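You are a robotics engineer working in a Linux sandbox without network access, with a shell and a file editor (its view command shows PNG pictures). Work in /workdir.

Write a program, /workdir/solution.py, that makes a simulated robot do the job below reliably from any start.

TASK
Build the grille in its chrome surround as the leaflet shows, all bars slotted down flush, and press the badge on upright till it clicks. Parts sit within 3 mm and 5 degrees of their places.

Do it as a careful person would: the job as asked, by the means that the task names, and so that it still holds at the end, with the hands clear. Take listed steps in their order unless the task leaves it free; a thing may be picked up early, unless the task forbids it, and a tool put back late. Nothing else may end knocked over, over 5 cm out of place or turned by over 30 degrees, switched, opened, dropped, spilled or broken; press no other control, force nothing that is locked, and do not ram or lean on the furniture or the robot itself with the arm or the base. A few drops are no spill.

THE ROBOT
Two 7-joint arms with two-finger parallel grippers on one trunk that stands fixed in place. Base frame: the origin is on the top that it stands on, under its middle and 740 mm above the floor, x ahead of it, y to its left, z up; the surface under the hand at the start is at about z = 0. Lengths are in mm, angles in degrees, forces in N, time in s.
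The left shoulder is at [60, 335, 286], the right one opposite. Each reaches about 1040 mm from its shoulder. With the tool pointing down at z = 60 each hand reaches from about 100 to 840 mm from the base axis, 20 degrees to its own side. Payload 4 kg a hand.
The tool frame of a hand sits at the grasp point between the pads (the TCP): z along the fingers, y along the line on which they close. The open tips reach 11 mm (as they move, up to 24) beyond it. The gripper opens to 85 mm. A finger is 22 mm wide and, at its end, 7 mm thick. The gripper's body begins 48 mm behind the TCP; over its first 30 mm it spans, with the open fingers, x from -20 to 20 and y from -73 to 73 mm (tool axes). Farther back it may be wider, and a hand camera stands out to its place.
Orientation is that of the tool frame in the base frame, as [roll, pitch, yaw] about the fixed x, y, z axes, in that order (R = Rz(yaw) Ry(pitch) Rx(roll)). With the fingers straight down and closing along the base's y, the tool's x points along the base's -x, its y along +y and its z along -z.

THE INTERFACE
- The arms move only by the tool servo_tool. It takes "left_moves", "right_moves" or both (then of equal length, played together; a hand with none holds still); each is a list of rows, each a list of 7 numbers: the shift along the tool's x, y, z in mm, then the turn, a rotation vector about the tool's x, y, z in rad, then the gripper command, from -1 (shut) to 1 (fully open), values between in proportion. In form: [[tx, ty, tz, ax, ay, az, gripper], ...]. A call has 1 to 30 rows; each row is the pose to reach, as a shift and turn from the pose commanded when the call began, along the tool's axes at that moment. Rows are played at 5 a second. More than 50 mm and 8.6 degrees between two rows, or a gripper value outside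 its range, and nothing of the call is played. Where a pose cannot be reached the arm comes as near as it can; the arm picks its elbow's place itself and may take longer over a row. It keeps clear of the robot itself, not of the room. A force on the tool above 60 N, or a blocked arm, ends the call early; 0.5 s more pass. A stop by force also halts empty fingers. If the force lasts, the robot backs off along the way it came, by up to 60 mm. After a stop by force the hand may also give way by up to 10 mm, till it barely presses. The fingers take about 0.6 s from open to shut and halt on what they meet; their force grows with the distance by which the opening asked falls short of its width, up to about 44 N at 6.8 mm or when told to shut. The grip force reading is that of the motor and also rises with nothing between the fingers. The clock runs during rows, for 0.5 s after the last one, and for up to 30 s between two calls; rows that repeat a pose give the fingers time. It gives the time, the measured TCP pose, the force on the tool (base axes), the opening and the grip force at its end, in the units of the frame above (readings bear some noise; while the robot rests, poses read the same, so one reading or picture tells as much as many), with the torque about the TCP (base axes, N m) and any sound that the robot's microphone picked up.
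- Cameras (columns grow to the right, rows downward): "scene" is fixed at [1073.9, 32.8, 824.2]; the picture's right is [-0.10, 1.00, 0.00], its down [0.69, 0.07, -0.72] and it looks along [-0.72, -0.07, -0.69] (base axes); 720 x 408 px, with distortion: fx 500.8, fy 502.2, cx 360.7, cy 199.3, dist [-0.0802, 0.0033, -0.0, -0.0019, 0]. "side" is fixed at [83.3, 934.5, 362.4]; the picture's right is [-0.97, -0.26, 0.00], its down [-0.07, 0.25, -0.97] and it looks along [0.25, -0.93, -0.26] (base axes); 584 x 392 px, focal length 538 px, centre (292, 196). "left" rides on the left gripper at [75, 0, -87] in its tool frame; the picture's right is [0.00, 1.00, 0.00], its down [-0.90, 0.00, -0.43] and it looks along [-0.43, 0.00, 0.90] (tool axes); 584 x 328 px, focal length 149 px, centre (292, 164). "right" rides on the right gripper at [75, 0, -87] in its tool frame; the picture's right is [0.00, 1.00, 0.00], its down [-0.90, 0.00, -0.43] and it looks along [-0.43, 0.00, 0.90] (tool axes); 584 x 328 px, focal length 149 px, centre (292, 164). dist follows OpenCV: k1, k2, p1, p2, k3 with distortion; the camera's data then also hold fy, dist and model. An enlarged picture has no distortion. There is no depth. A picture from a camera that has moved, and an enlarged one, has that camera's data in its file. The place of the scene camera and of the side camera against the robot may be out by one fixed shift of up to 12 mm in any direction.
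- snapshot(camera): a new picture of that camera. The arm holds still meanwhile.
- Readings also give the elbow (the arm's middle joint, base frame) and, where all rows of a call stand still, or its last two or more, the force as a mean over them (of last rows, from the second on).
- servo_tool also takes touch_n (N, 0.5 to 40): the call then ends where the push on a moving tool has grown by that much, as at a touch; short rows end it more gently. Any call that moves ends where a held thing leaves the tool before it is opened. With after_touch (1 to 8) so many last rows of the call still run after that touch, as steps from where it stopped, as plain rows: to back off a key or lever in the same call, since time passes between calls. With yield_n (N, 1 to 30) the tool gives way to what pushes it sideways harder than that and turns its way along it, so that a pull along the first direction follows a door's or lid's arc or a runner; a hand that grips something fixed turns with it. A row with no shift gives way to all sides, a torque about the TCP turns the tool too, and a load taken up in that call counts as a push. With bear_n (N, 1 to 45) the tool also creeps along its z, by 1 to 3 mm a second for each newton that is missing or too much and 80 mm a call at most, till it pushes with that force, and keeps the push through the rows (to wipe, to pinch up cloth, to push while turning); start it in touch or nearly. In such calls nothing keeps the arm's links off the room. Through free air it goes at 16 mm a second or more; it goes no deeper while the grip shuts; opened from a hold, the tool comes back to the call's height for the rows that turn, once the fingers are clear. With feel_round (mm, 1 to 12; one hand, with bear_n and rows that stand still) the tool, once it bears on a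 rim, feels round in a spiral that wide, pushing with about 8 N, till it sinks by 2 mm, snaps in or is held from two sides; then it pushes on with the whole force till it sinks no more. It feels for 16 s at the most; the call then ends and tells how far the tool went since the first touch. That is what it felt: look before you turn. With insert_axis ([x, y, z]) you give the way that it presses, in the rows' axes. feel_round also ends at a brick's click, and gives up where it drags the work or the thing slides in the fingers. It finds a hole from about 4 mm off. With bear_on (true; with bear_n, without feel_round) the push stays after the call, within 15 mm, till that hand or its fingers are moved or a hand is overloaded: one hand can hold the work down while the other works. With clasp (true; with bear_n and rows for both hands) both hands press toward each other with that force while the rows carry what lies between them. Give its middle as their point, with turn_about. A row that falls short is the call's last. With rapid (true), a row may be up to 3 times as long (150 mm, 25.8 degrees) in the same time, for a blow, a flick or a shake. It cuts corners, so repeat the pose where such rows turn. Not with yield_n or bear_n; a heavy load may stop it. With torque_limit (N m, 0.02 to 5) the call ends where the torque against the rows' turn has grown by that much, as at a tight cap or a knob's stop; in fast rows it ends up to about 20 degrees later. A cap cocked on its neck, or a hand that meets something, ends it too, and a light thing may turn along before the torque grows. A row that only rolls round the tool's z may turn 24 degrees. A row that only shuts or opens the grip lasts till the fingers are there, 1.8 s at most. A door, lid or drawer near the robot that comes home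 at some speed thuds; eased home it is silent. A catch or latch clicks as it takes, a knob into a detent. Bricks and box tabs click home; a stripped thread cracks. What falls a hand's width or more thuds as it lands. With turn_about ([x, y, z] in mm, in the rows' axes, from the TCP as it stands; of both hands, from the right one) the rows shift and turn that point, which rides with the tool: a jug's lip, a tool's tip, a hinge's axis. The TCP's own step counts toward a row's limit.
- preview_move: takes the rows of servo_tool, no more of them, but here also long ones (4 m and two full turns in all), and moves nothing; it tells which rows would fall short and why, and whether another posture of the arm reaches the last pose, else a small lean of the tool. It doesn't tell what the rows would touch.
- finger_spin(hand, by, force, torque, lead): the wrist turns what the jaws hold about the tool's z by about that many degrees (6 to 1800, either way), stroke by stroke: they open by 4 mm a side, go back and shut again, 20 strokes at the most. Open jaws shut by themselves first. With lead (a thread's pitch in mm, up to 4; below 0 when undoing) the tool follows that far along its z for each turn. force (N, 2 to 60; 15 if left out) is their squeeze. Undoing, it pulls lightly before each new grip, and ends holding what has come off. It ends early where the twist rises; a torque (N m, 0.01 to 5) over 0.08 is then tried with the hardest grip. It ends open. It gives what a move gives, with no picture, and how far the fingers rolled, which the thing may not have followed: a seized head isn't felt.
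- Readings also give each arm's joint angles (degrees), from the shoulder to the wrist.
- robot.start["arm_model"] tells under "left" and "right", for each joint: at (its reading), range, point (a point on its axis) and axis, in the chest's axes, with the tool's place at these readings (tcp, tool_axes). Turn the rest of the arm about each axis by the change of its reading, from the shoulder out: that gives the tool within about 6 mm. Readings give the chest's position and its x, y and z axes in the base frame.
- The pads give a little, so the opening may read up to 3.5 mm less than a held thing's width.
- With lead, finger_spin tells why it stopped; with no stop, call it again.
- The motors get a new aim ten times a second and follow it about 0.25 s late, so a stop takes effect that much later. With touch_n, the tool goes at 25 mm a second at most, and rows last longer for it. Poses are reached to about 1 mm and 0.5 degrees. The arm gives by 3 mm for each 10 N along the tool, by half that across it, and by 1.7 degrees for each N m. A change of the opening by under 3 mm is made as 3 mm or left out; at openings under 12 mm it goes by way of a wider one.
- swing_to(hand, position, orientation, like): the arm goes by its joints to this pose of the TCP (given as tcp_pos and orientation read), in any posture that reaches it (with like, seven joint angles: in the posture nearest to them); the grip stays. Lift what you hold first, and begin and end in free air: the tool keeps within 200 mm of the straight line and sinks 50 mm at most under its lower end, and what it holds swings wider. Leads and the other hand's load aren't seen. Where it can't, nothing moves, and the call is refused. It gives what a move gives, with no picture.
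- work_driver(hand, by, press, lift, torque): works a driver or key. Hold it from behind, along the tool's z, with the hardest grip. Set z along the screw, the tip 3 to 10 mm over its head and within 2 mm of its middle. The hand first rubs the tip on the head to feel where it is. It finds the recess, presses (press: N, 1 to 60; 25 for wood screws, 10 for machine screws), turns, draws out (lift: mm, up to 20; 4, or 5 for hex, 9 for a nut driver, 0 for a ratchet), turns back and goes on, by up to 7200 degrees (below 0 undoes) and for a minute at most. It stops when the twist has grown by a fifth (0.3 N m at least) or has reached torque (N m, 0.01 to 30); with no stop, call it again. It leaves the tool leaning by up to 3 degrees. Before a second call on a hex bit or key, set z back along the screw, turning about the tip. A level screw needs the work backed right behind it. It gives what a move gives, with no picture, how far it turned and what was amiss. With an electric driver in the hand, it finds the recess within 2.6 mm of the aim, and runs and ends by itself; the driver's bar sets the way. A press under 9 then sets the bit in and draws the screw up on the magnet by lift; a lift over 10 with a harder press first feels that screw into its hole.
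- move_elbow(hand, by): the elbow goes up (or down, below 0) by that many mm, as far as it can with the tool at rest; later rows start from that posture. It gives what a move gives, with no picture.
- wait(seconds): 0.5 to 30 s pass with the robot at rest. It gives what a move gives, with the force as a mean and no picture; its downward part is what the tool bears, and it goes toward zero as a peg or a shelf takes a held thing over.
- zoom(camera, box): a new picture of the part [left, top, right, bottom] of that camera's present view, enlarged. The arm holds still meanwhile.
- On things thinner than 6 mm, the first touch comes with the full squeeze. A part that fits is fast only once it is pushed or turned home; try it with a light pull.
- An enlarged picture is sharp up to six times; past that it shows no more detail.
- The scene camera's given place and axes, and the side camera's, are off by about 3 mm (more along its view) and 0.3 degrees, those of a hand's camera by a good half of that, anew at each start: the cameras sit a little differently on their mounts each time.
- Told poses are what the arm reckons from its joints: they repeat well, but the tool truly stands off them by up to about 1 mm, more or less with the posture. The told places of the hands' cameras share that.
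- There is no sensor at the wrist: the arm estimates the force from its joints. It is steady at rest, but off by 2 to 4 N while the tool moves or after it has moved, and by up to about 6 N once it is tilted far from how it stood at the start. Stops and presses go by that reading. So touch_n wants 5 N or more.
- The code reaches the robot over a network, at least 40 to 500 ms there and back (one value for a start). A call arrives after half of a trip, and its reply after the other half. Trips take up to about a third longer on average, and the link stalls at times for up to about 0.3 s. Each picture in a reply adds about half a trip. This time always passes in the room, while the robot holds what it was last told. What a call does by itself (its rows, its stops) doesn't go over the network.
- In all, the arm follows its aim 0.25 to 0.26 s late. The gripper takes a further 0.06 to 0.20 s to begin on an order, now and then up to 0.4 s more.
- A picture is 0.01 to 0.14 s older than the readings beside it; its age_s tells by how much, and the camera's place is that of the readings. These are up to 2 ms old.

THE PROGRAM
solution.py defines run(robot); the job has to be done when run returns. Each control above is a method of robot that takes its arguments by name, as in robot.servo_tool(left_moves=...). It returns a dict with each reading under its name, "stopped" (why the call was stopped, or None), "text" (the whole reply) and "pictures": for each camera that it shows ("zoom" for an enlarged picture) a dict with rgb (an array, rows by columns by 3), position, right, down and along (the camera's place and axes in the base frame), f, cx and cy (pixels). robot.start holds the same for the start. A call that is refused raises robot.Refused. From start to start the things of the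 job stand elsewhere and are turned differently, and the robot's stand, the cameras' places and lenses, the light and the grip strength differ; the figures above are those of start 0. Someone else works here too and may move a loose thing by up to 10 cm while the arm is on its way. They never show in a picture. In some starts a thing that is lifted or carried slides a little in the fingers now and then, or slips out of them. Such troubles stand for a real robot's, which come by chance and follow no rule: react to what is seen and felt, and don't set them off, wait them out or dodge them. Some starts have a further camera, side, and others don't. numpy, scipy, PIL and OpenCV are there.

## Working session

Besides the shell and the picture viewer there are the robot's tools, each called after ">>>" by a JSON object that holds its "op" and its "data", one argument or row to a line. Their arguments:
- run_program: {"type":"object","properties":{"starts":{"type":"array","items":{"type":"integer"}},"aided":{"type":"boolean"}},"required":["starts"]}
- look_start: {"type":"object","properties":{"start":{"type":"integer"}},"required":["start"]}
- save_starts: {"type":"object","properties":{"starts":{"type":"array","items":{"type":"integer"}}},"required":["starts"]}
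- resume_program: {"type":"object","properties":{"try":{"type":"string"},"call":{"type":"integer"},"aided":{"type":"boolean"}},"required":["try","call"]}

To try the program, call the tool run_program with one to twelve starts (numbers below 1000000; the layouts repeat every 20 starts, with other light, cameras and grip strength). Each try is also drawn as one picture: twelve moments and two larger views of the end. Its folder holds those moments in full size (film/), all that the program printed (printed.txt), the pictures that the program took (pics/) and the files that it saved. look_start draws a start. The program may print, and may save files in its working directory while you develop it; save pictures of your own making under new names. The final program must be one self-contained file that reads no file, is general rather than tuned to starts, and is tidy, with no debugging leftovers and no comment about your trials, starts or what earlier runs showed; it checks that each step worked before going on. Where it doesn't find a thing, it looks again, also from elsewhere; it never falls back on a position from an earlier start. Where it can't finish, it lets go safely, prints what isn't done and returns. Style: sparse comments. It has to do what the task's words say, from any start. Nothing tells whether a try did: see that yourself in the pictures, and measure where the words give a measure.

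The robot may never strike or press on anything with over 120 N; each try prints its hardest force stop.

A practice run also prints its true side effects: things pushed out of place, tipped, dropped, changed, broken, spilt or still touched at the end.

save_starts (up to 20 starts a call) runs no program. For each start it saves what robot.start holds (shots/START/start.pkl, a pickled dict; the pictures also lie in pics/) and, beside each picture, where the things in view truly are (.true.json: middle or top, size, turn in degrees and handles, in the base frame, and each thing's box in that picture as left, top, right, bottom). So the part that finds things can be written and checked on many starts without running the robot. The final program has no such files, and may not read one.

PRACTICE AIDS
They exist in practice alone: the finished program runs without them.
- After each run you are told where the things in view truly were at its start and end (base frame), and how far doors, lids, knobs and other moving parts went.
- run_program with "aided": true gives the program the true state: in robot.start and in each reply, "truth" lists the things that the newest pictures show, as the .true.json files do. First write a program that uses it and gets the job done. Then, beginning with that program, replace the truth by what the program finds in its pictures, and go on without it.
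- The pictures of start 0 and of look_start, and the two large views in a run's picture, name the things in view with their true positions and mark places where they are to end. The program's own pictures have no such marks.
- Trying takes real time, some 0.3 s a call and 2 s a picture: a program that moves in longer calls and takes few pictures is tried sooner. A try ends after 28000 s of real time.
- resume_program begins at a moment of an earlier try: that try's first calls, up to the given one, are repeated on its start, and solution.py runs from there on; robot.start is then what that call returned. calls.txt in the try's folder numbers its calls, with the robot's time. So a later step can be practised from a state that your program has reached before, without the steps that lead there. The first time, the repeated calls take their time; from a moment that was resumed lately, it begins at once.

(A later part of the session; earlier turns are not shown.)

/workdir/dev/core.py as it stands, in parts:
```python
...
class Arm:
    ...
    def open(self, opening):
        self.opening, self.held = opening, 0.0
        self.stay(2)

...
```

```bash
cd /workdir; sed -n 401,800p dev/job.py; cat dev/debug.py dev/e6.py dev/n.sh
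```

```text
            second = Hold(taker, taken.place, attitude(180 - flip), taken.opening)
            poses = [h.tool(centre, axes) for h in (hold, second)]
            if poses[0][1][2, 2] < 0 and all(bench.roomy(arm, *pose) for arm, pose in zip((giver, taker), poses)):
                room = bench.clearance(centre, axes, load)
                options.append((min(room, 50) - abs(x - 380) / 10 - z / 10 - abs(yaw) / 2, centre, axes, second))
        if not options:
            raise Trouble("the hands cannot meet")
        _, centre, axes, second = max(options, key=lambda option: option[0])
        half_way = min((turn(axes[:, 0], d) @ axes for d in (-22, 22)), key=lambda a: (a @ hold.axes)[2, 2])
        bench.carry(hold, centre + 30 * Z, half_way, load)
        giver.swing(*hold.tool(centre + 30 * Z, half_way))
        giver.go(*hold.tool(centre, axes), step=25)
        p, R = second.tool(*hold.thing())
        taker.open(second.opening)
        bench.working.append(taker)
        taker.go(p - 110 * R[:, 2], R)
        taker.go(p - 35 * R[:, 2], R, step=15)
        blocked = taker.feel(p, step=4)
        note("meet", centre, blocked, (taker.p - p) @ R, taker.joints.round(), giver.joints.round())
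        if blocked or not taker.grasp(BAR_THICKNESS):
            bench.back_off(taker, second.opening)
            bench.park(taker)
            raise Trouble("a bar was not taken over")
        bench.back_off(giver, 38)
        bench.park(giver)
        return second

    def stand(self, hold, length, spots):
        poses = ((centre + BAR_HEIGHT / 2 * Z, turn(Z, yaw + d)) for centre, yaw in spots for d in (0, 180))
        poses = (pose for pose in poses if abs(hold.arm.twist(*hold.tool(*pose))) < 110)
        centre, axes = self.bench.set_down(hold, poses, outline(length))
        self.bench.bars.append(Bar(centre + BAR_HEIGHT / 2 * Z, bearing(axes[:, 0]), length))

    def room_for(self, arm, length):
        return self.bench.bare_spots(arm, self.bench.board.point(60, 300 * arm.side, 0), length, 36)

    def recover(self, length, near):
        bench = self.bench
        for _ in range(8):
            stray, view = self.find(length, near)
            near, top = stray.centre, stray.centre + BAR_HEIGHT / 2 * stray.axes[:, 2]
            height = min((BAR_HEIGHT, RACK_TOP, COMB_TOP + BAR_HEIGHT), key=lambda z: abs(z + 1 - top[2]))
            bar = Bar(at_height(top, height), bearing(stray.axes[:, 0]), length)
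            bench.bars = [other for other in bench.bars if not (stray.standing and bar.is_at(other))]
            clutter = bench.clutter(view, near)
            level = stray.standing and abs(stray.axes[2, 0]) * length < 4 and abs(height + 1 - top[2]) < 3.5
            if level and finger_room(*face_hold(None).tool(bar.centre(), turn(Z, bar.yaw)), 22, clutter) > 2:
                bench.bars.append(bar)
                return
            _, hold, room = self.best_hold(stray, clutter)
            note("odd hold", hold and (hold.arm.name, hold.place, hold.axes[0].round(2)), room)
            try:
                if room < 0.5:
                    self.free(stray, clutter)
                    continue
                arm = hold.arm
                spots = self.room_for(arm if stray.standing else bench.other(arm), length)
                bench.ease(arm)
                p, R = hold.tool(stray.centre, stray.axes)
                if not bench.reach_for(hold, p, R, slack=3.0, beyond=0.0 if stray.standing else 4.0):
                    continue
                if not arm.grasp(BAR_THICKNESS if stray.standing else BAR_HEIGHT):
                    bench.back_off(arm, hold.opening)
                    continue
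                if not stray.standing and (arm.p - p) @ R[:, 2] > 3:
                    hold.place = hold.place + 2.5 * hold.axes[:, 2]
                arm.go(arm.aim + (100 - stray.centre[2]) * Z, step=10)
                self.stand(hold if stray.standing else self.hand_over(hold, length), length, spots)
                return
            except Trouble as trouble:
                near = bench.last_place()
                bench.let_go(trouble)
        raise Trouble(f"a fallen {length} mm bar could not be stood up")


class Grille:
    """Takes the bars to their places."""

    def __init__(self, bench):
        self.bench, self.strays, self.misses = bench, Strays(bench), []

    def seat(self, arm, place):
        _, x, y, yaw = place
        board = self.bench.boards[arm]
        return self.bench.facing(arm, board.point(x, y, FLOOR + BAR_HEIGHT / 2), board.yaw + yaw)

    def choose(self, place):
        """A loose bar for this place and a hold that reaches both."""
        bench = self.bench
        bars = [bar for bar in bench.bars if abs(bar.length - place[0]) < 7 or bar.kind() == place[0]]
        bars.sort(key=lambda bar: (sum(np.linalg.norm(bar.top - top) < 10 for top in self.misses), bar.kind() != place[0],
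                                   bar.top[2] == RACK_TOP, bar.top[0] * np.sign(place[2] + 0.5)))
        for bar in bars:
            arms = sorted(bench.arms, key=lambda arm: arm is not bench.nearer_arm(bar.top))
            for hold in [face_hold(arm, -pitch) for arm in arms for pitch in range(0, 22, 3)]:
                poses = bench.facing(hold.arm, bar.centre(), bar.yaw), self.seat(hold.arm, place)
                if all(hold.arm.reaches(*hold.tool(centre + dz * Z, axes)) for centre, axes in poses for dz in (0, 80)):
                    return bar, hold
        return None, None

    def inspect(self, arm, bar):
        """Measure a loose bar from straight above."""
        axes, long = self.bench.facing(arm, bar.top, bar.yaw)[1], bar.length > 200
        p = at_height(bar.top - axes[:, 0] * (15 if long else -45), 250 if long else 200)
        while not (arm.reaches(p, axes @ DOWN) and self.bench.clearance(p, axes @ DOWN) > 20) and p[2] < HIGH:
            p = p + [8, 0, 8]
        self.bench.travel(arm, p, axes @ DOWN)
        ends, along = bar.ends(20), heading(bar.yaw)
        views = [arm.look([end, end - d * 100 * along]) for end, d in zip(ends, (-1, 1))] if long else [arm.look(ends)]
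        return measure_bar(views, bar)

    def pick(self, hold, bar):
        arm = hold.arm
        centre, axes = self.bench.facing(arm, bar.centre(), bar.yaw)
        p, R = hold.tool(centre, axes)
        arm.open(hold.opening)
        self.bench.travel(arm, p + 45 * Z, R)
        stretch = np.array([0.0, min(bar.length / 2 - 5, 110)])
        view = arm.look(bar.top + np.outer(stretch + [-10, 15], axes[:, 0]))
        miss = np.abs(off_line(view, bar.top, axes[:, 0], *stretch)).max()
        note("hover", round(miss, 2))
        if miss > 1.5:
            return False
        arm.go(p + 24 * Z, R, step=10)
        if arm.feel(p, step=5) or not arm.grasp(BAR_THICKNESS):
            self.bench.back_off(arm, hold.opening)
            return False
        arm.go(p + (CARRY - centre[2]) * Z, R, step=10)
        return True

    def fetch(self, place):
        """Lift a bar of the place's length; None if no such bar stands ready."""
        bench = self.bench
        for attempt in range(4):
            guess, hold = self.choose(place)
            if guess is None:
                if attempt:
                    break
                for arm in sorted(bench.arms, key=lambda arm: arm not in bench.working):
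                    bench.survey(arm)
                continue
            bench.bars.remove(guess)
            bench.ease(hold.arm)
            bar = self.inspect(hold.arm, guess)
            note("bar", place, hold.arm.name, hold.place.round(), bar and (bar.top, round(bar.yaw, 2), round(bar.length, 2)))
            sound = bar is not None and abs(bar.length - 1.3 - bar.kind()) < 2.3
            if sound and bar.kind() != place[0]:
                bench.bars.append(bar)
            elif sound and self.pick(hold, bar):
                return hold
            else:
                self.misses.append(guess.top)
                if guess.top[2] != RACK_TOP:
                    break
                bench.survey(bench.nearer_arm(guess.top))
        return None

    def insert(self, hold, place):
        """Slot the held bar down; if it will not go, stand it on the bench to be taken anew."""
        arm = hold.arm
        centre, axes = self.seat(arm, place)
        p, R = hold.tool(centre, axes)
        self.bench.carry(hold, at_height(centre, CARRY), axes, outline(place[0]))
        for along, across in ((0, 0), (1.5, 0), (-1.5, 0), (0, 1.5), (0, -1.5)):
            aim = p + axes @ [along, across, 0]
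            arm.go(aim + 31 * Z, R, step=5)
            if not arm.move(aim + 26 * Z, R, step=2, touch_n=12):
                arm.feel(aim - 5 * Z, force=12)
            if arm.p[2] > p[2] + 4:
                arm.feel(at_height(arm.aim, p[2] - 5), force=16)
            note("    ", (arm.p - p) @ axes)
            if arm.p[2] < p[2] + 9:
                arm.open(15)
                arm.go(at_height(arm.aim, 115), R, step=15)
                return True
            arm.go(at_height(arm.aim, p[2] + 31), R, step=5)
        arm.go(at_height(arm.aim, 150), R, step=15)
        self.strays.stand(hold, place[0], self.strays.room_for(arm, place[0]))
        return False

    def looks_flush(self, arm, bar):
        """Two slanting views tell how high the bar's top runs, and how far aside."""
        along, across, offsets, slants = heading(bar.yaw), heading(bar.yaw + 90), [], []
        for offset in ([-125, 0, 150], [40, 0, 150]) if bar.length > 200 else ([-50, -100, 110], [-50, 100, 110]):
            view = self.bench.close_view(arm, bar.top + offset, bar.ends(10))
            offsets.append(off_line(view, bar.top, along, 12 - bar.length / 2, bar.length / 2 - 12))
            slants.append([1, (bar.top - view.position) @ across / (view.position - bar.top)[2]])
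        note("looks", np.isfinite(offsets).all() and np.linalg.solve(slants, offsets).ravel())
        return np.isfinite(offsets).all() and np.abs(np.linalg.solve(slants, offsets)).max() < 2.5

    def feels_flush(self, arm, bar):
        """Press the bar down with the shut fingertips; does it end at the right height?"""
        R = self.bench.facing(arm, bar.top, bar.yaw)[1] @ DOWN
        arm.open(0.0)
        for s in (0, -0.33, 0.33):
            p = bar.top + s * bar.length * heading(bar.yaw) + TIP * Z
            self.bench.travel(arm, p + 35 * Z, R)
            arm.feel(p - 8 * Z, force=12)
            height = arm.p[2] - p[2]
            note("feels", height)
            self.bench.back_off(arm)
            if abs(height) > 2.2:
                return False
        return True

    def sits(self, place, near):
        """Is the bar that was let go near here down in its place?"""
        arm = self.bench.working[0] if self.bench.working else self.bench.right
        centre, axes = self.seat(arm, place)
        bar = Bar(centre + BAR_HEIGHT / 2 * Z, bearing(axes[:, 0]), place[0])
        if np.linalg.norm((near - centre)[:2]) < 30 and (self.looks_flush(arm, bar) or self.feels_flush(arm, bar)):
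            self.bench.seated.append(bar)
            return True
        return False

    def fit(self, place):
        bench, loose = self.bench, None
        for _ in range(10):
            bench.snags = []
            try:
                if loose is None:
                    hold = self.fetch(place)
                    if hold is None or self.insert(hold, place):
                        loose = bench.last_place()
                elif self.sits(place, loose):
                    return
                else:
                    self.strays.recover(place[0], loose)
                    loose = None
            except Trouble as trouble:
                loose = bench.last_place() if loose is None else loose
                bench.let_go(trouble)
        raise Trouble(f"a {place[0]} mm bar would not go in")


class Emblem:
    """Finds the badge, levels it if it lies tipped, and presses it on."""
    STUD = np.array([[0, 0, -Badge.HEIGHT]])

    def __init__(self, bench):
        self.bench = bench

    def measure(self, arm, spot):
        views = [self.bench.close_view(arm, spot + offset, spot + 45 * CORNERS)
                 for offset in ([-110, -80, 115], [-110, 80, 115], [-75, 0, 115])][::-1]
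        spots = [find_red(view, spot[2])[:1] for view in views]
        views, spots = [view for view, found in zip(views, spots) if found], sum(spots, [])
        badge = fit_badge(views, triangulate(views, spots)) if len(views) > 1 else None
        note("badge", badge and (badge.centre, round(badge.tilt, 1), round(badge.peaks, 1), round(bearing(badge.normal)), round(float(badge.error), 2)), true_badge(arm.robot))
        return badge and (arm, badge.at_rest(views[0]), views[0])

    def find(self, near):
        bench = self.bench
        stations = [bench.board.point(x, y, 0) for x in (110, -60) for y in (-1, -280, 280)]
        for station in (stations if near is None else [near - 55 * X] + stations) * 2:
            view = bench.overview(bench.nearer_arm(station), max(station[0], 280), station[1])
            for spot in find_red(view):
                found = not bench.hidden(view, spot) and self.measure(bench.nearer_arm(spot), spot)
                if found:
                    return found
        raise Trouble("the badge was not found")

    def socket(self, arm):
        """Face centre and axes of the badge when it is on."""
        board = self.bench.boards[arm]
        return board.point(*SOCKET) + Badge.THICKNESS * Z, turn(Z, board.yaw)

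    def best_hold(self, arm, badge, clutter):
        """The best hold on the rim, and whether the badge can go straight on with it."""
        bench, hinge, options = self.bench, unit(np.cross(Z, badge.normal)), []
        if badge.tilt < 12:
            leans = [(attitude(yaw), 0.0) for yaw in range(0, 360, 10)]
        else:
            leans = [(turn(hinge, share * badge.tilt) @ attitude(bearing(hinge) + side), (1 - share) * badge.tilt)
                     for side in (-90, 90) for share in (1.0, 0.75, 0.5, 0.25)]
        for (R, skew), depth in product(leans, (12.5, 10.0, 7.5)):
            p = badge.centre - 7.5 * badge.normal + R[:, 2] * (depth - 7.5 - tip(2 * Badge.RADIUS))
            room = finger_room(p, R, 45, clutter)
            if room > 0 and bench.roomy(arm, p, R):
                hold = Hold(arm, (p - badge.centre) @ badge.axes, badge.axes.T @ R, 45.0)
                final = hold.tool(*self.socket(arm))
                direct = bool(skew < 1 and depth > 9 and bench.roomy(arm, *final))
                strain = max(abs(arm.twist(*pose)) for pose in ((p, R), final)[:1 + direct])
                options.append((3 * min(room, 5) + 6 * direct + depth - abs(skew - 15) / 5 - strain / 50, hold, direct))
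        return max(options, key=lambda option: option[0])[1:] if options else (None, False)

    def free(self, arm, badge, clutter):
        """Draw a hemmed-in badge away from its neighbours."""
        shift = max((25 * heading(yaw) for yaw in range(0, 360, 15)),
                    key=lambda d: np.linalg.norm((clutter - badge.centre - d)[:, :2], axis=1).min())
        self.bench.drag(arm, badge.centre, AHEAD, shift)

    def in_hand(self, hold):
        """The hold as the hand's camera sees it."""
        centre, axes = hold.thing()
        badge = fit_badge([hold.arm.look(centre + 25 * CORNERS)], centre, [axes[:, 2]])
        note("held", badge and ((badge.centre - centre) @ hold.arm.R, np.degrees(Rotation.from_matrix(badge.axes @ axes.T).as_rotvec()) @ hold.arm.R, round(float(badge.error), 2)))
        return hold.as_seen(badge.centre, badge.axes) if badge else hold

    def level(self, hold, spots):
        axes = hold.thing()[1]
        axes = Rotation.align_vectors([Z], [axes[:, 2]])[0].as_matrix() @ axes
        poses = ((centre + Badge.HEIGHT * Z, turn(Z, yaw) @ axes) for centre, _ in spots for yaw in (0, 45, -45, 90, -90, 180))
        return self.bench.set_down(hold, poses, self.STUD)[0]

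    def insert(self, hold):
        """Set the stud into the socket and press until it clicks."""
        arm = hold.arm
        centre, axes = self.socket(arm)
        self.bench.carry(hold, centre + 30 * Z, axes, self.STUD)
        for _ in range(3):
            p, R = self.in_hand(hold).tool(centre, axes)
            arm.go(p + 16 * Z, R, step=5)
            if arm.feel(p + 3 * Z, step=1, force=7) and arm.p[2] > p[2] + 5:
                arm.bear(10, feel_round=4)
            note("stud", arm.p - p)
            if arm.p[2] < p[2] + 5:
                for force in (15, 27, 40):
                    if "snap" not in arm.heard:
                        arm.feel(at_height(arm.aim, p[2] - 22), step=1.2, force=force)
                        note("press", force, arm.p - p, arm.heard)
                return self.bench.back_off(arm, 50)
            arm.go(p + 30 * Z, R, step=5)
        raise Trouble("the badge's stud did not find the socket")

    def thumb(self, arm):
        """Press on the face with the shut fingertips."""
        p = self.socket(arm)[0] + TIP * Z
        arm.open(0.0)
        self.bench.travel(arm, p + 30 * Z)
        arm.feel(p - 8 * Z, step=1.5)
        arm.bear(45)
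        note("thumb", arm.p - p, arm.force, arm.heard)
        arm.move(p + 50 * Z, step=5)

    def fit(self):
        bench, near = self.bench, None
        for arm in bench.arms:
            arm.heard = ""
        for _ in range(10):
            arm, badge, view = self.find(near)
            near, (centre, axes) = badge.centre, self.socket(arm)
            clicked = any("snap" in arm.heard for arm in bench.arms)
            seated = np.linalg.norm(near - centre) < 4 and badge.tilt < 5 and abs(wrap(badge.peaks - bearing(axes[:, 0]))) < 4
            if clicked and np.linalg.norm(near - centre) < 4:
                if seated:
                    return
                raise Trouble("the badge has clicked on askew")
            try:
                if seated:
                    self.thumb(arm)
                    continue
                clutter = bench.clutter(view, near)
                hold, direct = self.best_hold(arm, badge, clutter)
                note("hold", hold and (arm.name, hold.place, round(yaw_of(badge.axes @ hold.axes)), direct))
                if hold is None:
                    self.free(arm, badge, clutter)
                    continue
                spots = [] if direct else bench.bare_spots(arm, at_height(near, 0), 0, 50)
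                bench.ease(arm)
                if not bench.reach_for(hold, *hold.tool(badge.centre, badge.axes), slack=3.0):
                    continue
                if not arm.grasp(2 * Badge.RADIUS):
                    bench.back_off(arm, hold.opening)
                    continue
                arm.go(arm.aim + (95 - near[2]) * Z, step=10)
                if direct:
                    self.insert(hold)
                    near = centre
                else:
                    near = self.level(self.in_hand(hold), spots)
            except Trouble as trouble:
                near = arm.p
                bench.let_go(trouble)
        raise Trouble("the badge would not go on")


def run(robot):
    bench = Bench(robot)
    try:
        bench.locate()
        for arm in (bench.right, bench.left):
            bench.calibrate(arm)
            bench.survey(arm)
        grille = Grille(bench)
        for place in PLACES:
            grille.fit(place)
        Emblem(bench).fit()
        print("Done: all bars are down and the badge has clicked on.")
    except (Trouble, robot.Refused) as trouble:
        bench.let_go(trouble)
        print(f"Not done: {len(bench.seated)} of {len(PLACES)} bars are in, and the badge is not rightly on.")
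    for arm in bench.working:
        arm.move(at_height(arm.aim, max(arm.aim[2], HIGH)))


import pickle as _pk
class _Log:
    def __init__(s, robot):
        s._r = robot; s.start = robot.start; s.Refused = robot.Refused; s.n = 0; s.truth = robot.start.get('truth')
        s.f = open('log.txt', 'w')
    def __getattr__(s, name):
        fn = getattr(s._r, name)
        def call(**kw):
            r = fn(**kw); s.n += 1
            if name in ('zoom', 'snapshot'):
                s.truth = r.get('truth')
                s.f.write('%d %s %s\n' % (s.n, name, kw['camera']))
                if s.truth: s.f.write('    T ' + '; '.join('%s %s L%d y%d t%d' % (t['name'].replace('grille ', '')[:5], t['centre'], t['size'][0], t['yaw'], t['tilt']) for t in (s.truth['things'] if isinstance(s.truth, dict) else s.truth) if t['centre'][2] > 34 or t['tilt'] and 'leaf' not in t['name']) + '\n')
            elif 'clock' in r:
                h = kw.get('hand') or ('left' if 'left_moves' in kw else 'right')
                o = {k: v for k, v in kw.items() if not k.endswith('moves')}
                extra = [l for l in r['text'].split('\n') if not l.startswith(('left', 'right', 'chest', 'clock'))]
                s.f.write('%d %s %.1f %s p%s o%s F%s w%s g%s j%s %s %s %s\n' % (s.n, name[:5], r['clock'], h[0], r[h+'_tcp_pos'], r[h+'_orientation'], r[h+'_contact_force'], r[h+'_grip_width'], r[h+'_finger_force'], [round(j) for j in r[h+'_joint angles']], o or '', r['stopped'] or '', extra or ''))
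            s.f.flush()
            return r
        return call
_run = run
_L = [None]
def note(*a):
    with open('notes.txt', 'a') as f: print('#%d' % _L[0].n, *a, file=f)
def _things(robot):
    T = robot.truth or []
    return T['things'] if isinstance(T, dict) else T
def true_badge(robot):
    return [(t['centre'], t['yaw'] + 90, t['tilt']) for t in _things(robot) if 'badge' in t['name'] and t['size'][0] < 40]
def true_bars(robot, L):
    return [(t['centre'], t['yaw'], t['tilt']) for t in _things(robot) if 'bar' in t['name'] and t['size'][0] == L]
def run(robot):
    np.set_printoptions(precision=2, suppress=True, linewidth=160)
    _L[0] = _Log(robot)
    _run(_L[0])

def run(robot):
    B = Bench(robot); B.locate()
    for A in (B.right, B.left): B.calibrate(A); B.survey(A)
    G = Grille(B)
    rng = np.random.default_rng(int(abs(B.left.trim[0]) * 1e6))
    carry = B.carry; armed = [False]
    def dropping(hold, centre, axes, load):
        if not armed[0]: return carry(hold, centre, axes, load)
        armed[0] = False; A = hold.arm; path = []
        A.go = lambda p, R, step: path.append((p, R))
        carry(hold, centre, axes, load); del A.go
        d = np.linalg.norm(path[0][0] - A.aim); n = int(rng.integers(1, 11))
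        sh = np.minimum(np.cumsum(np.r_[0.3, 0.7, np.ones(12)])[:n + 3] * min(22, d / 8) / d, 1)
        P, Q = A.course((A.aim, A.aim_axes), path[0], sh)
        g = 2 * (A.held + 12) / 85 - 1
        rows = np.column_stack([(P - A.aim) @ A.aim_axes, Rotation.from_matrix(A.aim_axes.T @ Q).as_rotvec(), np.where(np.arange(len(P)) < n - 1, -1, g)])
        A.read(robot.servo_tool(**{A.name + '_moves': rows.tolist()})); A.aim, A.aim_axes, A.opening, A.held = A.p, A.R, A.held + 12, 0
        note('DROPPED', n); raise Slipped('injected')
    B.carry = dropping
    first = rng.integers(EVERY)
    try:
        for k, place in enumerate(PLACES[:COUNT]):
            armed[0] = k % EVERY == first
            G.fit(place)
        if BADGE:
            armed[0] = BADGE > 1
            Emblem(B).fit()
        print('ALL DONE')
    except Trouble as t: print('FAILED', t)
cd /workdir; r=$1; shift; for s in "$@"; do echo "== $s"; grep -v -E "${X:-cal |survey|leaflet}" runs/${r}_start$s/notes.txt | sed 's/array//g; s/np.float64//g; s/  */ /g; s/\.0\b//g' | cut -c1-${W:-190}; done
```

```bash
cd /workdir; ls runs | tail -5; grep -n -i -E "force|60" runs/017_start3/log.txt | grep -v -E "row's line" | grep -i -E "above|blocked|over" | cut -c1-330 | head; echo; grep -o -E "\} [a-zA-Z][^[]*|\]  [a-zA-Z][^[]*" runs/017_start3/log.txt | sed 's/[0-9.]\+/N/g' | sort | uniq -c | sort -rn | head
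```

```text
015_start4
016_start14
017_start12
017_start18
017_start3

     14 } stopped in row N (right hand): the force on the tool changed by as much as was asked; the commanded pose now lies on the row's line, as far along as the tool got 
      2 } stopped in row N (left hand): the force on the tool changed by as much as was asked; the commanded pose now lies on the row's line, as far along as the tool got 
      1 ]  stopped in row N (right hand): the held thing left the tool; the commanded pose is now the measured one 
      1 ]  stopped in row N (left hand): the held thing left the tool; the commanded pose is now the measured one 
      1 ]  stopped in row N (left hand): the force on the tool passed its limit at N N (the readings are from after the stop); the commanded pose is now the measured one 
```

```bash
cd /workdir; X="cal |survey|leaflet|hover| bar |looks \[|^#[0-9]+ +\[" W=170 sh dev/n.sh 017 3 | head -70
```

```text
== 3
#122 DROPPED 8
#122 TROUBLE injected
#133 stray True [ 413.79 -435.92 13.98] 10 [-0.01 0. 1. ] [0.9 0.81 0.85 0.89] [([414, -435, 12], 10, 0), ([544, -499, 20], 10, 0)]
#221 TROUBLE a part slipped out of the fingers
#232 stray True [369.22 255.19 21.76] 0 [-0. -0. 1.] [0.86 0.9 0.93 0.96] [([336, -129, 28], 0, 0), ([369, 256, 20], 0, 0)]
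#232 odd hold ('left', ([ 0., 0., 22.]), ([ 1., -0., 0.])) 8.784178228987052
#241 reach [-0.06 0.19 -0.24]
#244 DROPPED 10
#244 TROUBLE injected
#255 stray False [401.52 125.34 3.08] -1 [-0.01 1. 0. ] [0.88 0.95 0.84 0.94] [([336, -129, 28], 0, 0), ([401, 126, 2], -1, 90)]
#255 odd hold ('left', ([ 0. , 22.5, 0. ]), ([ 1., -0., 0.])) 20
#267 reach [ 0.61 0.44 -0.72]
#280 stray False [477.4 102.23 3.69] -3 [-0.01 1. 0. ] [0.89 0.96 0.84 0.95] [([336, -129, 28], 0, 0), ([478, 103, 2], -3, 90)]
#280 odd hold ('left', ([ 0. , 22.5, 0. ]), ([ 1., -0., 0.])) 20
#291 reach [0.29 0.41 2.79]
#300 meet [380. 0. 130.] False [ 0.4 -0.04 0.04] [ -1. 30. -27. 135. -91. 28. 65.] [-13. 37. -41. 126. -67. 21. 45.]
#309 set down True [ 394.43 -489.81 12. ] [ 0.13 -0.72 -0.2 ] [ 1.1 -0.9 1.2]
#394 DROPPED 7
#394 TROUBLE injected
#400 looks False
#404 feels -8.5
#415 stray False [244.49 33.51 28.15] 0 [0.34 0.94 0. ] [0.93 0.94 0.88 0.96] [([245, 34, 26], 0, 78), ([370, 289, 20], 0, 0)]
#415 odd hold ('left', ([ 5.75, 22.5 , 0. ]), ([ 1., -0., 0.])) 12.188673351420551
#428 reach [-0.04 -0.09 3.78]
#441 stray False [239.12 33.74 26.02] 9 [ 0.34 -0.94 -0. ] [0.85 0.92 0.95 0.87] [([240, 34, 24], 9, 94), ([370, 289, 20], 0, 0)]
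#441 odd hold ('left', ([ 0. , -22.5, 0. ]), ([ 1., -0., 0.])) 14.630212328088042
#452 reach [-0.71 -0.32 4.3 ]
#460 TROUBLE the left hand did not get through (the arm fell short)
#477 stray False [449.4 -48.45 28.61] -22 [-0.36 -0.9 -0.23] [0.93 0.59 0.94 0.89] [([450, -48, 27], 159, 104), ([370, 289, 20], 0, 0)]
#477 odd hold ('left', ([ 0. , -22.5, 0. ]), ([ 1., -0., 0.])) 15.35536867208316
#488 reach [ 0.09 -0.1 3.75]
#498 meet [380. 0. 130.] False [-0.3 -0.21 0.33] [ -4. 36. -25. 117. -64. 32. 42.] [-24. 47. -61. 126. -12. 8. 172.]
#510 set down True [ 374.34 -470.11 12. ] [ 0.66 0.44 -0.1 ] [0.7 2.1 0.6]
#595 DROPPED 1
#595 TROUBLE injected
#606 stray False [371.61 206.22 20.97] 1 [ 0.04 1. -0. ] [0.72 0.92 0.89 0.97] [([335, 3, 28], 0, 0), ([373, 207, 20], 1, 90)]
#606 odd hold ('left', ([12.45, 22.5 , 0. ]), ([ 1., -0., 0.])) 14.681971615842752
#619 reach [-0.2 -0. 4.25]
#628 meet [373.77 0. 130. ] False [ 0.16 -0.97 0.38] [ -2. 30. -28. 133. -86. 28. 61.] [-14. 38. -42. 125. -66. 20. 43.]
#637 set down True [ 395.24 -460.62 12. ] [ 0.49 -0.08 -0.7 ] [0. 0.4 2.5]
#671 badge (([ 469.73, -280.16, 20.41]), 38.5, -142.6, -3, 0.08) [([464, -279, 10], 204, 39)]
#671 hold ('right', ([ 7.26, -4.86, 8.24]), -183, False)
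#680 reach [ 0.17 -0.57 -0.24]
#683 held (([0.57, 0.41, 0.15]), ([ 0.8 , -1.89, 1.01]), 0.06)
#684 TROUBLE a part slipped out of the fingers
#695 badge (([ 509.32, -384.73, 20.11]), 37.4, -120.1, 141, 0.06) [([515, -388, 10], 245, 38)]
#695 hold ('right', ([ 2.12, 10.96, 12.61]), -219, False)
#704 reach [ 0.17 -0.11 0.15]
#707 held (([-1.15, 0.94, 0.83]), ([ 1.39, -0.78, -0.24]), 0.06)
#711 set down True [ 380.24 -434.92 23. ] [ 0.38 0.05 -0.52] [1.2 0.5 0.9]
#723 badge (([ 380.61, -434.21, 23.29]), 0.8, -118.1, 113, 0.09) [([381, -433, 11], 242, 0)]
#723 hold ('right', ([ 0. , 0. , 10.5]), -230, True)
#729 reach [ 0.62 0.02 -0.5 ]
#733 held (([-1.17, 0.39, 0.71]), ([-0.61, -1.19, -0.33]), 0.06)
#735 stud [ 0.4 -0.69 3.36]
#736 press 15 [ 0.5 -0.39 -0.74] 
#737 press 27 [ 0.6 -0.29 -0.84] 
#738 press 40 [ 0.5 -0.39 -3.24] snap
#751 badge (([ 430.22, -150.45, 61.4 ]), 0.3, -0.3, 178, 0.09) [([431, -150, 49], 0, 0)]
```

```bash
cd /workdir; grep -n "passed its limit" runs/017_start3/log.txt | cut -c1-250; sed -n '/^26[3-9] /p;/^27[0-2] /p' runs/017_start3/log.txt | cut -c1-230; echo; sed -n '/^45[2-9] /p;/^46[0-6] /p' runs/017_start3/log.txt | cut -c1-200
```

```text
524:429 servo 778.2 l p[243.8, 34.3, 48.2] o[179.9, -20.0, 0.3] F[0.9, -0.3, 0.7] w2.7 g45.4 j[-74, -41, -131, 132, -48, 15, -21]  stopped in row 1 (left hand): the force on the tool passed its limit at 60 N (the readings are from after the stop); th
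263 servo 463.9 l p[402.8, 125.1, 323.9] o[-179.9, 0.4, -0.4] F[0.0, 0.6, 0.4] w30.9 g0.0 j[10, 15, -27, 88, 6, 79, -37]   
264 servo 466.6 l p[401.8, 126.0, 69.8] o[-179.9, 0.4, -0.3] F[0.4, -0.3, 0.7] w30.9 g0.0 j[17, 34, -20, 113, 19, 36, -48]   
265 servo 468.4 l p[402.4, 125.7, 56.0] o[-179.9, 0.4, -0.8] F[0.4, -1.4, 1.3] w30.9 g0.1 j[17, 36, -19, 114, 20, 34, -49]   
266 servo 470.4 l p[401.9, 125.2, 29.5] o[-179.8, 0.5, -0.8] F[2.4, 1.2, 0.5] w30.9 g0.0 j[19, 39, -17, 115, 21, 30, -50] {'touch_n': 10.0}  
267 servo 472.5 l p[402.3, 124.9, 26.3] o[179.8, 0.2, -0.9] F[1.6, 1.1, 0.9] w30.9 g0.0 j[19, 40, -16, 115, 22, 28, -50] {'touch_n': 7} stopped in row 7 (left hand): the force on the tool changed by as much as was asked; the comma
268 servo 473.8 l p[402.1, 124.9, 26.8] o[-179.8, 0.4, -0.9] F[1.9, 0.6, 2.4] w0.0 g41.0 j[19, 40, -16, 115, 21, 29, -50]   
269 servo 475.2 l p[401.9, 125.1, 26.3] o[-179.9, 0.4, -0.9] F[1.8, 0.7, 2.7] w30.9 g0.0 j[19, 40, -16, 115, 21, 29, -50]   
270 servo 477.5 l p[401.9, 125.2, 75.9] o[-179.8, 0.4, -0.9] F[1.8, -1.0, -1.0] w30.9 g0.1 j[17, 34, -20, 113, 18, 37, -47]   
271 servo 480.3 l p[401.9, 125.3, 325.6] o[-179.8, 0.4, -0.9] F[-0.8, 0.5, -1.7] w30.9 g0.1 j[11, 14, -25, 88, 6, 80, -36]   
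272 servo 481.8 l p[381.6, 125.5, 325.2] o[179.8, 0.2, 0.1] F[1.2, 0.9, 0.7] w30.9 g0.0 j[12, 12, -25, 91, 5, 78, -38]   

452 servo 824.2 l p[232.3, 33.0, 42.9] o[-180.0, -20.0, 8.9] F[1.6, 0.4, 1.2] w30.9 g0.1 j[-69, -44, -128, 129, -43, 21, -37] {'touch_n': 7}  ['the left forearm leant on something, up to 11 N', 'stops
453 servo 826.0 l p[232.2, 32.8, 43.1] o[-180.0, -19.9, 8.9] F[1.5, -0.1, 2.3] w24.1 g50.6 j[-70, -44, -128, 129, -43, 21, -37]   ['stops so far: 1, the hardest at 60 N']
454 servo 829.0 l p[232.7, 32.0, 116.9] o[179.9, -19.9, 8.9] F[0.6, -0.3, -0.7] w24.1 g50.5 j[-58, -38, -111, 125, -31, 34, -45]   ['stops so far: 1, the hardest at 60 N']
455 servo 832.7 l p[310.4, 19.5, 149.3] o[-167.9, -9.5, -91.5] F[0.4, -0.2, -0.9] w24.1 g50.6 j[-109, -18, -154, 123, -13, 26, 54]   ['stops so far: 1, the hardest at 60 N']
456 servo 836.4 l p[379.5, 6.5, 179.3] o[-157.8, -0.2, -179.6] F[0.3, -1.2, -1.1] w24.1 g50.7 j[-147, -21, -175, 112, -33, 41, 175]   ['stops so far: 1, the hardest at 60 N']
457 move_ 837.3 l p[379.5, 6.5, 179.4] o[-157.8, -0.2, -179.5] F[0.3, -1.3, -1.1] w24.1 g50.7 j[-147, -21, -175, 112, -33, 41, 175] {'hand': 'left', 'by': 300}  ['stops so far: 1, the hardest at 60 N'
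458 move_ 838.2 l p[379.5, 6.4, 179.3] o[-157.8, -0.2, -179.5] F[0.2, -1.3, -1.2] w24.1 g50.4 j[-147, -21, -175, 112, -33, 41, 175] {'hand': 'left', 'by': 300}  ['stops so far: 1, the hardest at 60 N'
459 move_ 839.1 l p[379.5, 6.5, 179.3] o[-157.8, -0.2, -179.5] F[0.3, -1.3, -1.0] w24.1 g50.8 j[-147, -21, -175, 112, -33, 41, 175] {'hand': 'left', 'by': 300}  ['stops so far: 1, the hardest at 60 N'
460 servo 839.9 l p[379.5, 6.5, 179.3] o[-157.8, -0.2, -179.5] F[0.2, -1.2, -1.2] w24.1 g51.2 j[-147, -21, -175, 112, -33, 41, 175]   ['stops so far: 1, the hardest at 60 N']
461 servo 841.4 l p[379.6, 4.9, 165.0] o[-158.5, -0.2, -179.4] F[0.2, 0.5, -0.9] w24.1 g50.4 j[-146, -22, -175, 112, -34, 39, 176] {'touch_n': 8}  ['stops so far: 1, the hardest at 60 N']
462 servo 842.6 l p[379.6, 4.8, 165.0] o[-158.5, -0.2, -179.4] F[0.2, 0.6, -0.5] w38.4 g0.1 j[-146, -22, -175, 112, -34, 39, 176]   ['heard: thud', 'stops so far: 1, the hardest at 60 N']
463 servo 844.1 l p[379.6, 4.8, 165.0] o[-158.5, -0.2, -179.4] F[0.2, 0.6, -0.6] w38.4 g0.0 j[-146, -22, -175, 112, -34, 39, 176]   ['stops so far: 1, the hardest at 60 N']
464 servo 846.3 l p[379.0, 4.9, 325.6] o[-158.5, -0.2, -179.5] F[1.1, 0.0, -0.4] w38.4 g0.0 j[-129, -12, -154, 94, -27, 67, 163]   ['stops so far: 1, the hardest at 60 N']
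465 servo 849.8 l p[378.5, 286.4, 325.5] o[-170.2, -0.1, -81.2] F[1.5, -2.0, 0.8] w38.4 g0.0 j[-127, 5, -137, 107, 7, 67, 69]   ['stops so far: 1, the hardest at 60 N']
466 servo 853.2 l p[380.8, 520.1, 324.9] o[180.0, -0.2, -0.2] F[-0.6, -1.4, -0.9] w38.4 g0.1 j[-163, -18, -113, 92, -17, 81, 53]   ['stops so far: 1, the hardest at 60 N']
```

View /workdir/start0/pics/000_scene.png

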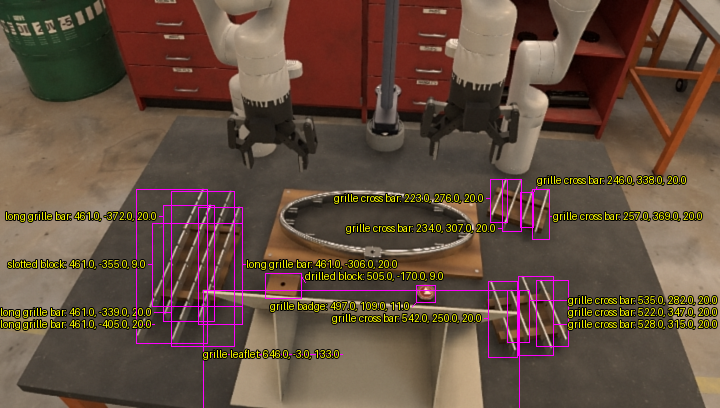

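```bash
cd /workdir; grep -h -o -E "'the (left|right) [^']*'" runs/*/log.txt | sed 's/[0-9]\+/N/' | sort | uniq -c; grep -l "leant" runs/*/log.txt; grep -h "leant" runs/*/log.txt | cut -c1-140; grep -h -E "^42[1-9] " runs/017_start3/log.txt | cut -c1-150; ls runs/017_start3/
```

```text
      1 'the left forearm leant on something, up to N N'
      1 'the left tool went since the first touch: [-N.3, 0.3, -1.4]'
      1 'the right tool went since the first touch: [N.1, -0.3, -0.1]'
runs/017_start3/log.txt
452 servo 824.2 l p[232.3, 33.0, 42.9] o[-180.0, -20.0, 8.9] F[1.6, 0.4, 1.2] w30.9 g0.1 j[-69, -44, -128, 129, -43, 21, -37] {'touch_n': 7}
421 zoom right
422 servo 762.8 l p[379.9, 520.4, 364.7] o[180.0, -0.3, 0.0] F[0.6, 0.7, -0.7] w30.9 g0.0 j[-29, 8, 3, 87, 0, 85, 32]   
423 servo 764.8 r p[379.9, -520.4, 325.2] o[180.0, 0.1, 0.1] F[1.3, 0.4, 0.5] w15.0 g0.0 j[-29, 9, 2, 93, 0, 78, 31]   
424 servo 768.7 l p[228.1, 32.6, 365.6] o[179.9, -19.6, 0.6] F[0.3, 0.6, 1.8] w30.9 g0.1 j[-30, -26, -73, 98, -12, 75, -43]   
425 servo 771.5 l p[226.0, 33.8, 94.0] o[-179.7, -19.7, 0.1] F[0.7, -0.1, -0.1] w30.9 g0.1 j[-60, -38, -116, 130, -38, 27, -30]   
426 servo 773.2 l p[232.0, 33.0, 79.3] o[179.9, -20.0, 0.3] F[0.9, 0.5, 0.3] w30.9 g0.0 j[-64, -39, -120, 130, -42, 23, -28]   
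427 servo 775.2 l p[240.3, 33.7, 54.2] o[-180.0, -20.0, 0.3] F[0.3, 0.0, 1.5] w30.9 g0.1 j[-72, -41, -128, 132, -47, 17, -23] {'touch_n': 10.0}  
428 servo 777.1 l p[243.5, 33.6, 47.7] o[179.9, -20.0, 0.3] F[1.3, -0.5, 1.5] w30.9 g0.1 j[-74, -41, -131, 132, -48, 15, -21] {'touch_n': 7}  
429 servo 778.2 l p[243.8, 34.3, 48.2] o[179.9, -20.0, 0.3] F[0.9, -0.3, 0.7] w2.7 g45.4 j[-74, -41, -131, 132, -48, 15, -21]  stopped in row 1 (left 
calls.txt
film
film.png
log.txt
notes.txt
pics
printed.txt
solution.py
```

```bash
cd /workdir; cat > dev/elb.py <<'E'
import re,sys,glob,numpy as np
from scipy.spatial.transform import Rotation as Ro
for f in sorted(sum([glob.glob('runs/%s_start*/log.txt'%r) for r in sys.argv[1:]],[])):
    worst=(1e9,);j3=0;cnt=0
    for l in open(f):
        m=re.match(r'(\d+) \w+ [\d.]+ (\w) p(\[.*?\]) o(\[.*?\]).* j(\[.*?\])',l)
        if not m: continue
        s=1 if m[2]=='l' else -1;p=np.array(eval(m[3]));R=Ro.from_euler('xyz',eval(m[4]),degrees=True).as_matrix();j=np.radians(eval(m[5]))
        sh=np.array([60,335*s,286.]);e=sh+421*np.array([np.sin(j[1])*np.cos(-s*j[0]),np.sin(j[1])*np.sin(-s*j[0]),np.cos(j[1])]);w=p-309.5*R[:,2]
        d=np.linalg.norm(np.linspace(e,w,10)[:,:2],axis=1).min()
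        cnt+=abs(j[2])>np.radians(50)
        if d<worst[0]: worst=(round(d),m[1],m[2],w.round().tolist(),m[5])
    print(f[5:-8],worst,cnt)
E
python3 dev/elb.py 012 013 014 015 016 017 | cut -c1-150
```

```text
012_start0 (278, '34', 'l', [304.0, -0.0, 635.0], '[24, 18, -41, 86, 12, 80, -65]') 9
012_start1 (232, '35', 'l', [254.0, -51.0, 633.0], '[38, 20, -36, 83, 12, 81, -74]') 10
012_start3 (219, '52', 'l', [334.0, -264.0, 621.0], '[65, 63, -42, 2, 41, 116, 24]') 6
013_start0 (266, '79', 'l', [321.0, -80.0, 487.0], '[46, 32, -17, 89, 10, 60, -66]') 8
013_start1 (206, '76', 'l', [264.0, -49.0, 341.0], '[63, 40, 2, 109, 61, 27, -108]') 10
013_start3 (211, '76', 'r', [314.0, -165.0, 340.0], '[62, 37, 40, 134, 23, -9, -60]') 8
014_start2 (252, '31', 'l', [306.0, -102.0, 635.0], '[46, 28, -25, 69, 11, 86, -69]') 15
014_start4 (255, '61', 'r', [239.0, -89.0, 372.0], '[23, 33, -41, 131, 93, 54, 37]') 9
015_start14 (83, '328', 'l', [287.0, -53.0, 460.0], '[-84, -84, -61, 99, 101, -118, -173]') 28
015_start4 (144, '78', 'r', [146.0, -1.0, 634.0], '[51, 6, -27, 98, 3, 77, -78]') 18
016_start14 (213, '23', 'l', [380.0, 13.0, 454.0], '[63, 31, 27, 100, -17, 53, -28]') 3
017_start12 (84, '335', 'l', [284.0, -221.0, 459.0], '[86, 50, 38, 67, -30, 73, -49]') 21
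017_start18 (149, '428', 'l', [284.0, -310.0, 459.0], '[76, 60, 20, 37, -18, 84, -64]') 4
017_start3 (48, '453', 'l', [128.0, 17.0, 334.0], '[-70, -44, -128, 129, -43, 21, -37]') 76
```

```bash
cd /workdir; grep -h "row's line" runs/017_start*/log.txt runs/016_start14/log.txt | sed -E 's/ o\[[^]]*\]//; s/ j\[[^]]*\]//; s/stopped in (row [0-9]+).*/\1/; s/servo [0-9.]+//' | awk 'NR<=48' | cut -c1-110
```

```text
141  l p[173.9, 49.7, 31.6] F[0.6, 0.2, 0.3] w2.8 g38.6 {'touch_n': 8} row 10
208  r p[281.0, -98.9, 45.9] F[-1.6, -1.7, -1.0] w2.8 g37.9 {'touch_n': 12} row 16
269  l p[484.5, 70.9, 31.6] F[-1.3, -0.8, 2.3] w2.8 g37.7 {'touch_n': 8} row 10
287  l p[388.8, -100.2, 49.5] F[-0.2, 0.5, 1.3] w2.8 g37.6 {'touch_n': 12} row 16
379  l p[485.3, 28.5, 36.0] F[-0.4, 0.0, 1.9] w2.8 g37.8 {'touch_n': 8} row 8
440  l p[334.6, 9.4, 46.3] F[-1.0, -0.8, 1.8] w2.8 g37.8 {'touch_n': 12} row 16
500  r p[399.7, -511.8, 31.2] F[-1.4, -1.2, -0.5] w2.8 g37.6 {'touch_n': 8} row 10
539  r p[335.5, -209.0, 46.4] F[-1.3, -2.0, 2.0] w2.8 g38.1 {'touch_n': 12} row 16
564  l p[335.0, 53.5, 45.7] F[-0.7, 0.1, 1.1] w2.8 g38.3 {'touch_n': 12} row 16
73  r p[316.0, -100.6, 46.0] F[0.5, -3.4, 0.7] w2.8 g31.3 {'touch_n': 12} row 16
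123  r p[373.4, -537.9, 34.5] F[-1.3, -2.7, 0.8] w2.8 g31.0 {'touch_n': 8} row 9
141  r p[352.5, -100.1, 45.8] F[-0.9, -1.9, 0.4] w2.8 g31.8 {'touch_n': 12} row 16
164  r p[280.1, -98.0, 47.1] F[-0.4, 0.2, 2.4] w2.8 g31.2 {'touch_n': 12} row 16
235  l p[348.9, 339.5, 36.6] F[0.5, 0.0, -1.4] w2.8 g31.2 {'touch_n': 8} row 7
296  l p[334.9, -34.5, 45.8] F[-1.2, -1.2, 1.4] w2.8 g31.6 {'touch_n': 12} row 16
363  l p[334.8, 9.8, 46.3] F[-1.0, -0.8, 1.1] w2.8 g31.3 {'touch_n': 12} row 16
407  l p[479.5, 159.5, 35.7] F[-2.4, -0.6, 0.1] w2.8 g31.4 {'touch_n': 8} row 9
78  r p[316.8, -151.1, 48.2] F[-0.4, 0.8, 3.4] w2.7 g45.7 {'touch_n': 12} row 16
102  r p[353.1, -150.2, 49.4] F[1.3, -0.2, 1.8] w2.7 g45.7 {'touch_n': 12} row 15
150  r p[280.9, -150.3, 46.2] F[0.6, 1.0, 0.6] w2.7 g46.0 {'touch_n': 12} row 16
174  r p[388.8, -150.9, 50.5] F[1.6, -0.4, 1.1] w2.7 g45.3 {'touch_n': 12} row 15
175  r p[389.0, -150.8, 50.5] F[1.0, -0.2, 0.7] w2.7 g45.7 {'touch_n': 16} row 5
200  l p[337.0, -128.9, 47.4] F[0.5, -0.2, 1.6] w2.7 g45.5 {'touch_n': 12} row 16
267  l p[402.3, 124.9, 26.3] F[1.6, 1.1, 0.9] w30.9 g0.0 {'touch_n': 7} row 7
309  r p[381.1, -440.3, 31.8] F[1.1, -0.9, 1.2] w2.7 g46.3 {'touch_n': 8} row 10
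326  r p[335.1, -173.0, 46.6] F[1.1, 2.2, -0.8] w2.7 g46.1 {'touch_n': 12} row 16
510  r p[349.0, -514.7, 31.9] F[0.7, 2.1, 0.6] w2.7 g46.1 {'touch_n': 8} row 10
637  r p[385.5, -422.5, 31.3] F[0.0, 0.4, 2.5] w2.7 g45.7 {'touch_n': 8} row 10
654  r p[335.4, -305.2, 46.4] F[1.9, 0.2, 3.3] w2.7 g45.9 {'touch_n': 12} row 16
711  r p[391.1, -441.6, 35.4] F[1.2, 0.5, 0.9] w34.3 g51.2 {'touch_n': 8} row 10
736  r p[431.4, -150.2, 73.0] F[-1.0, 0.3, 2.9] w34.7 g50.8 {'touch_n': 15} row 10
737  r p[431.5, -150.1, 72.9] F[-0.6, -0.2, 2.6] w34.7 g50.6 {'touch_n': 27} row 12
738  r p[431.4, -150.2, 70.5] F[-1.9, -1.2, 3.0] w34.7 g51.3 {'touch_n': 40} row 18
```

```bash
cd /workdir; cat dev/mont.py dev/pic.py dev/lib.py dev/t14.py; ls runs/017_start12/pics | sed -n '1,3p'; ls runs/017_start12/pics | grep -E "^6[0-3][0-9].*png" | tr '\n' ' '; grep -E "^#(6[0-4][0-9]|59[0-9]) " runs/017_start12/notes.txt | cut -c1-200; grep -E "^61[4-9] " runs/017_start12/log.txt | cut -c1-220
```

```text
import pickle, numpy as np, cv2, sys
def mont(ims, cols):
    h=max(i.shape[0] for i in ims); w=max(i.shape[1] for i in ims)
    rows=(len(ims)+cols-1)//cols
    M=np.zeros((rows*h,cols*w,3),np.uint8)
    for k,i in enumerate(ims):
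        M[(k//cols)*h:(k//cols)*h+i.shape[0],(k%cols)*w:(k%cols)*w+i.shape[1]]=i
    return M
if __name__=='__main__':
  for a in (0,10):
    ims=[]
    for s in range(a,a+10):
        st=pickle.load(open(f'shots/{s}/start.pkl','rb'))
        im=st['pictures']['scene']['rgb'][:,:,::-1].copy()
        cv2.putText(im,str(s),(5,25),0,1,(0,255,255),2)
        ims.append(im)
    cv2.imwrite(f'dev/scene{a}.png',mont(ims,3))
import sys,glob,re
def pic(run,n):
    "picture file of logged call n"
    calls=[int(l.split()[0]) for l in open(f'/workdir/runs/{run}/log.txt') if re.match(r'\d+ (zoom|snapshot)',l)]
    files=sorted((f for f in glob.glob(f'/workdir/runs/{run}/pics/*.png') if '/000_' not in f),key=lambda f:int(f.split('/')[-1].split('_')[0]))
    return files[calls.index(n)] if len(files)==len(calls) else (len(files),len(calls))
if __name__=='__main__':
    for a in sys.argv[1:]:
        r,n=a.split(':'); print(pic(r,int(n)))
import sys,json,glob,time
sys.path.insert(0,'/workdir/dev')
from vis import load
from mont import mont
exec(open('/workdir/dev/core.py').read()+open('/workdir/dev/see.py').read())
np.set_printoptions(precision=2,suppress=True,linewidth=160)
def pics(d): return sorted(f for f in glob.glob(d+'/pics/*.png') if '/000_' not in f)
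def truth(s):
    import pickle
    th={}
    for f in glob.glob(f'/workdir/shots/{s%20}/pics/*.true.json'):
        for t in json.load(open(f))['things']: th[(t['name'],tuple(t['centre']))]=t
    return list(th.values())
from lib import *
from pic import pic
import re
def trims(run):
    T={}
    for l in open(f'/workdir/runs/{run}/notes.txt'):
        if ' cal ' in l: T[l.split()[2]]=np.array(re.search(r'\[(.*?)\]',l).group(1).split(),float)
    return T
if __name__=='__main__':
  ims=[]
  for run,arm,ns in (('012_start0','left',(63,65,67)),('012_start0','left',(89,91,93)),('012_start1','left',(64,66,68)),('012_start3','right',(64,66,68))):
    vs=[View(load(pic(run,n)),trims(run)[arm]) for n in ns]
    g=triangulate(vs,[find_red(v)[0] for v in vs]); b=fit_badge(vs,g)
    print(g,b.centre,b.tilt,b.peaks)
    sp=np.arange(-19,19,0.1)
    for v in vs:
        im=v.sample(grid(b.centre,b.axes[:,0],sp,b.axes[:,1],sp)).astype(np.uint8)[...,::-1].copy()
        f=(badge_face(sp)>0.45).astype(np.uint8); cv2.drawContours(im,cv2.findContours(f,cv2.RETR_LIST,cv2.CHAIN_APPROX_NONE)[0],-1,(255,0,0),1)
        ims.append(im)
  cv2.imwrite('/tmp/a.png',mont(ims[:3]+ims[6:9],3))
000_left.json
000_left.png
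000_right.json
601_zoom.png 603_zoom.png 609_zoom.png 613_zoom.png 627_zoom.png 629_zoom.png 632_zoom.png 636_zoom.png #594 looks [-1.04 -0.78  1.61  1.55]
#609 badge (array([ 517.69, -511.78,   22.73]), 1.0, -76.7, -174, 0.08) [([517.0, -512.0, 11.0], -77.0, 0)]
#609 hold ('right', array([ 0. ,  0. , 10.5]), -210, True)
#615 reach [ 0.59  0.01 -0.6 ]
#628 badge None [([577.0, -479.0, 11.0], 134.0, 180)]
#638 badge None [([577.0, -479.0, 11.0], 134.0, 180)]
#648 badge None [([577.0, -479.0, 11.0], 134.0, 180)]
614 servo 1232.6 r p[518.2, -511.8, 37.3] o[-179.9, 0.2, -30.2] F[-1.6, -1.2, -0.4] w44.8 g0.0 j[-18, 44, 6, 96, -6, 40, -3] {'touch_n': 10.0}  
615 servo 1234.1 r p[518.2, -512.1, 34.1] o[-179.9, 0.2, -30.2] F[-1.6, -2.6, -0.2] w44.8 g0.1 j[-18, 44, 6, 96, -6, 40, -3] {'touch_n': 7}  
616 servo 1236.2 r p[518.1, -512.1, 34.0] o[-179.9, 0.2, -30.2] F[-1.7, -2.6, -0.2] w0.0 g30.3 j[-18, 44, 6, 96, -6, 40, -3]   
617 servo 1237.7 r p[518.1, -512.1, 34.0] o[-179.9, 0.2, -30.2] F[-1.8, -2.7, -0.1] w45.6 g0.1 j[-18, 44, 6, 96, -6, 40, -3]   
618 servo 1240.2 r p[518.7, -512.6, 83.6] o[-180.0, 0.1, -30.2] F[-2.6, -1.8, 0.3] w45.6 g0.0 j[-18, 39, 6, 94, -6, 46, -4]   
619 servo 1243.2 r p[517.4, -512.2, 325.0] o[-179.9, -0.1, -30.2] F[-2.6, -2.1, -1.6] w45.6 g0.1 j[-17, 25, 8, 71, -4, 84, -6]   
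```

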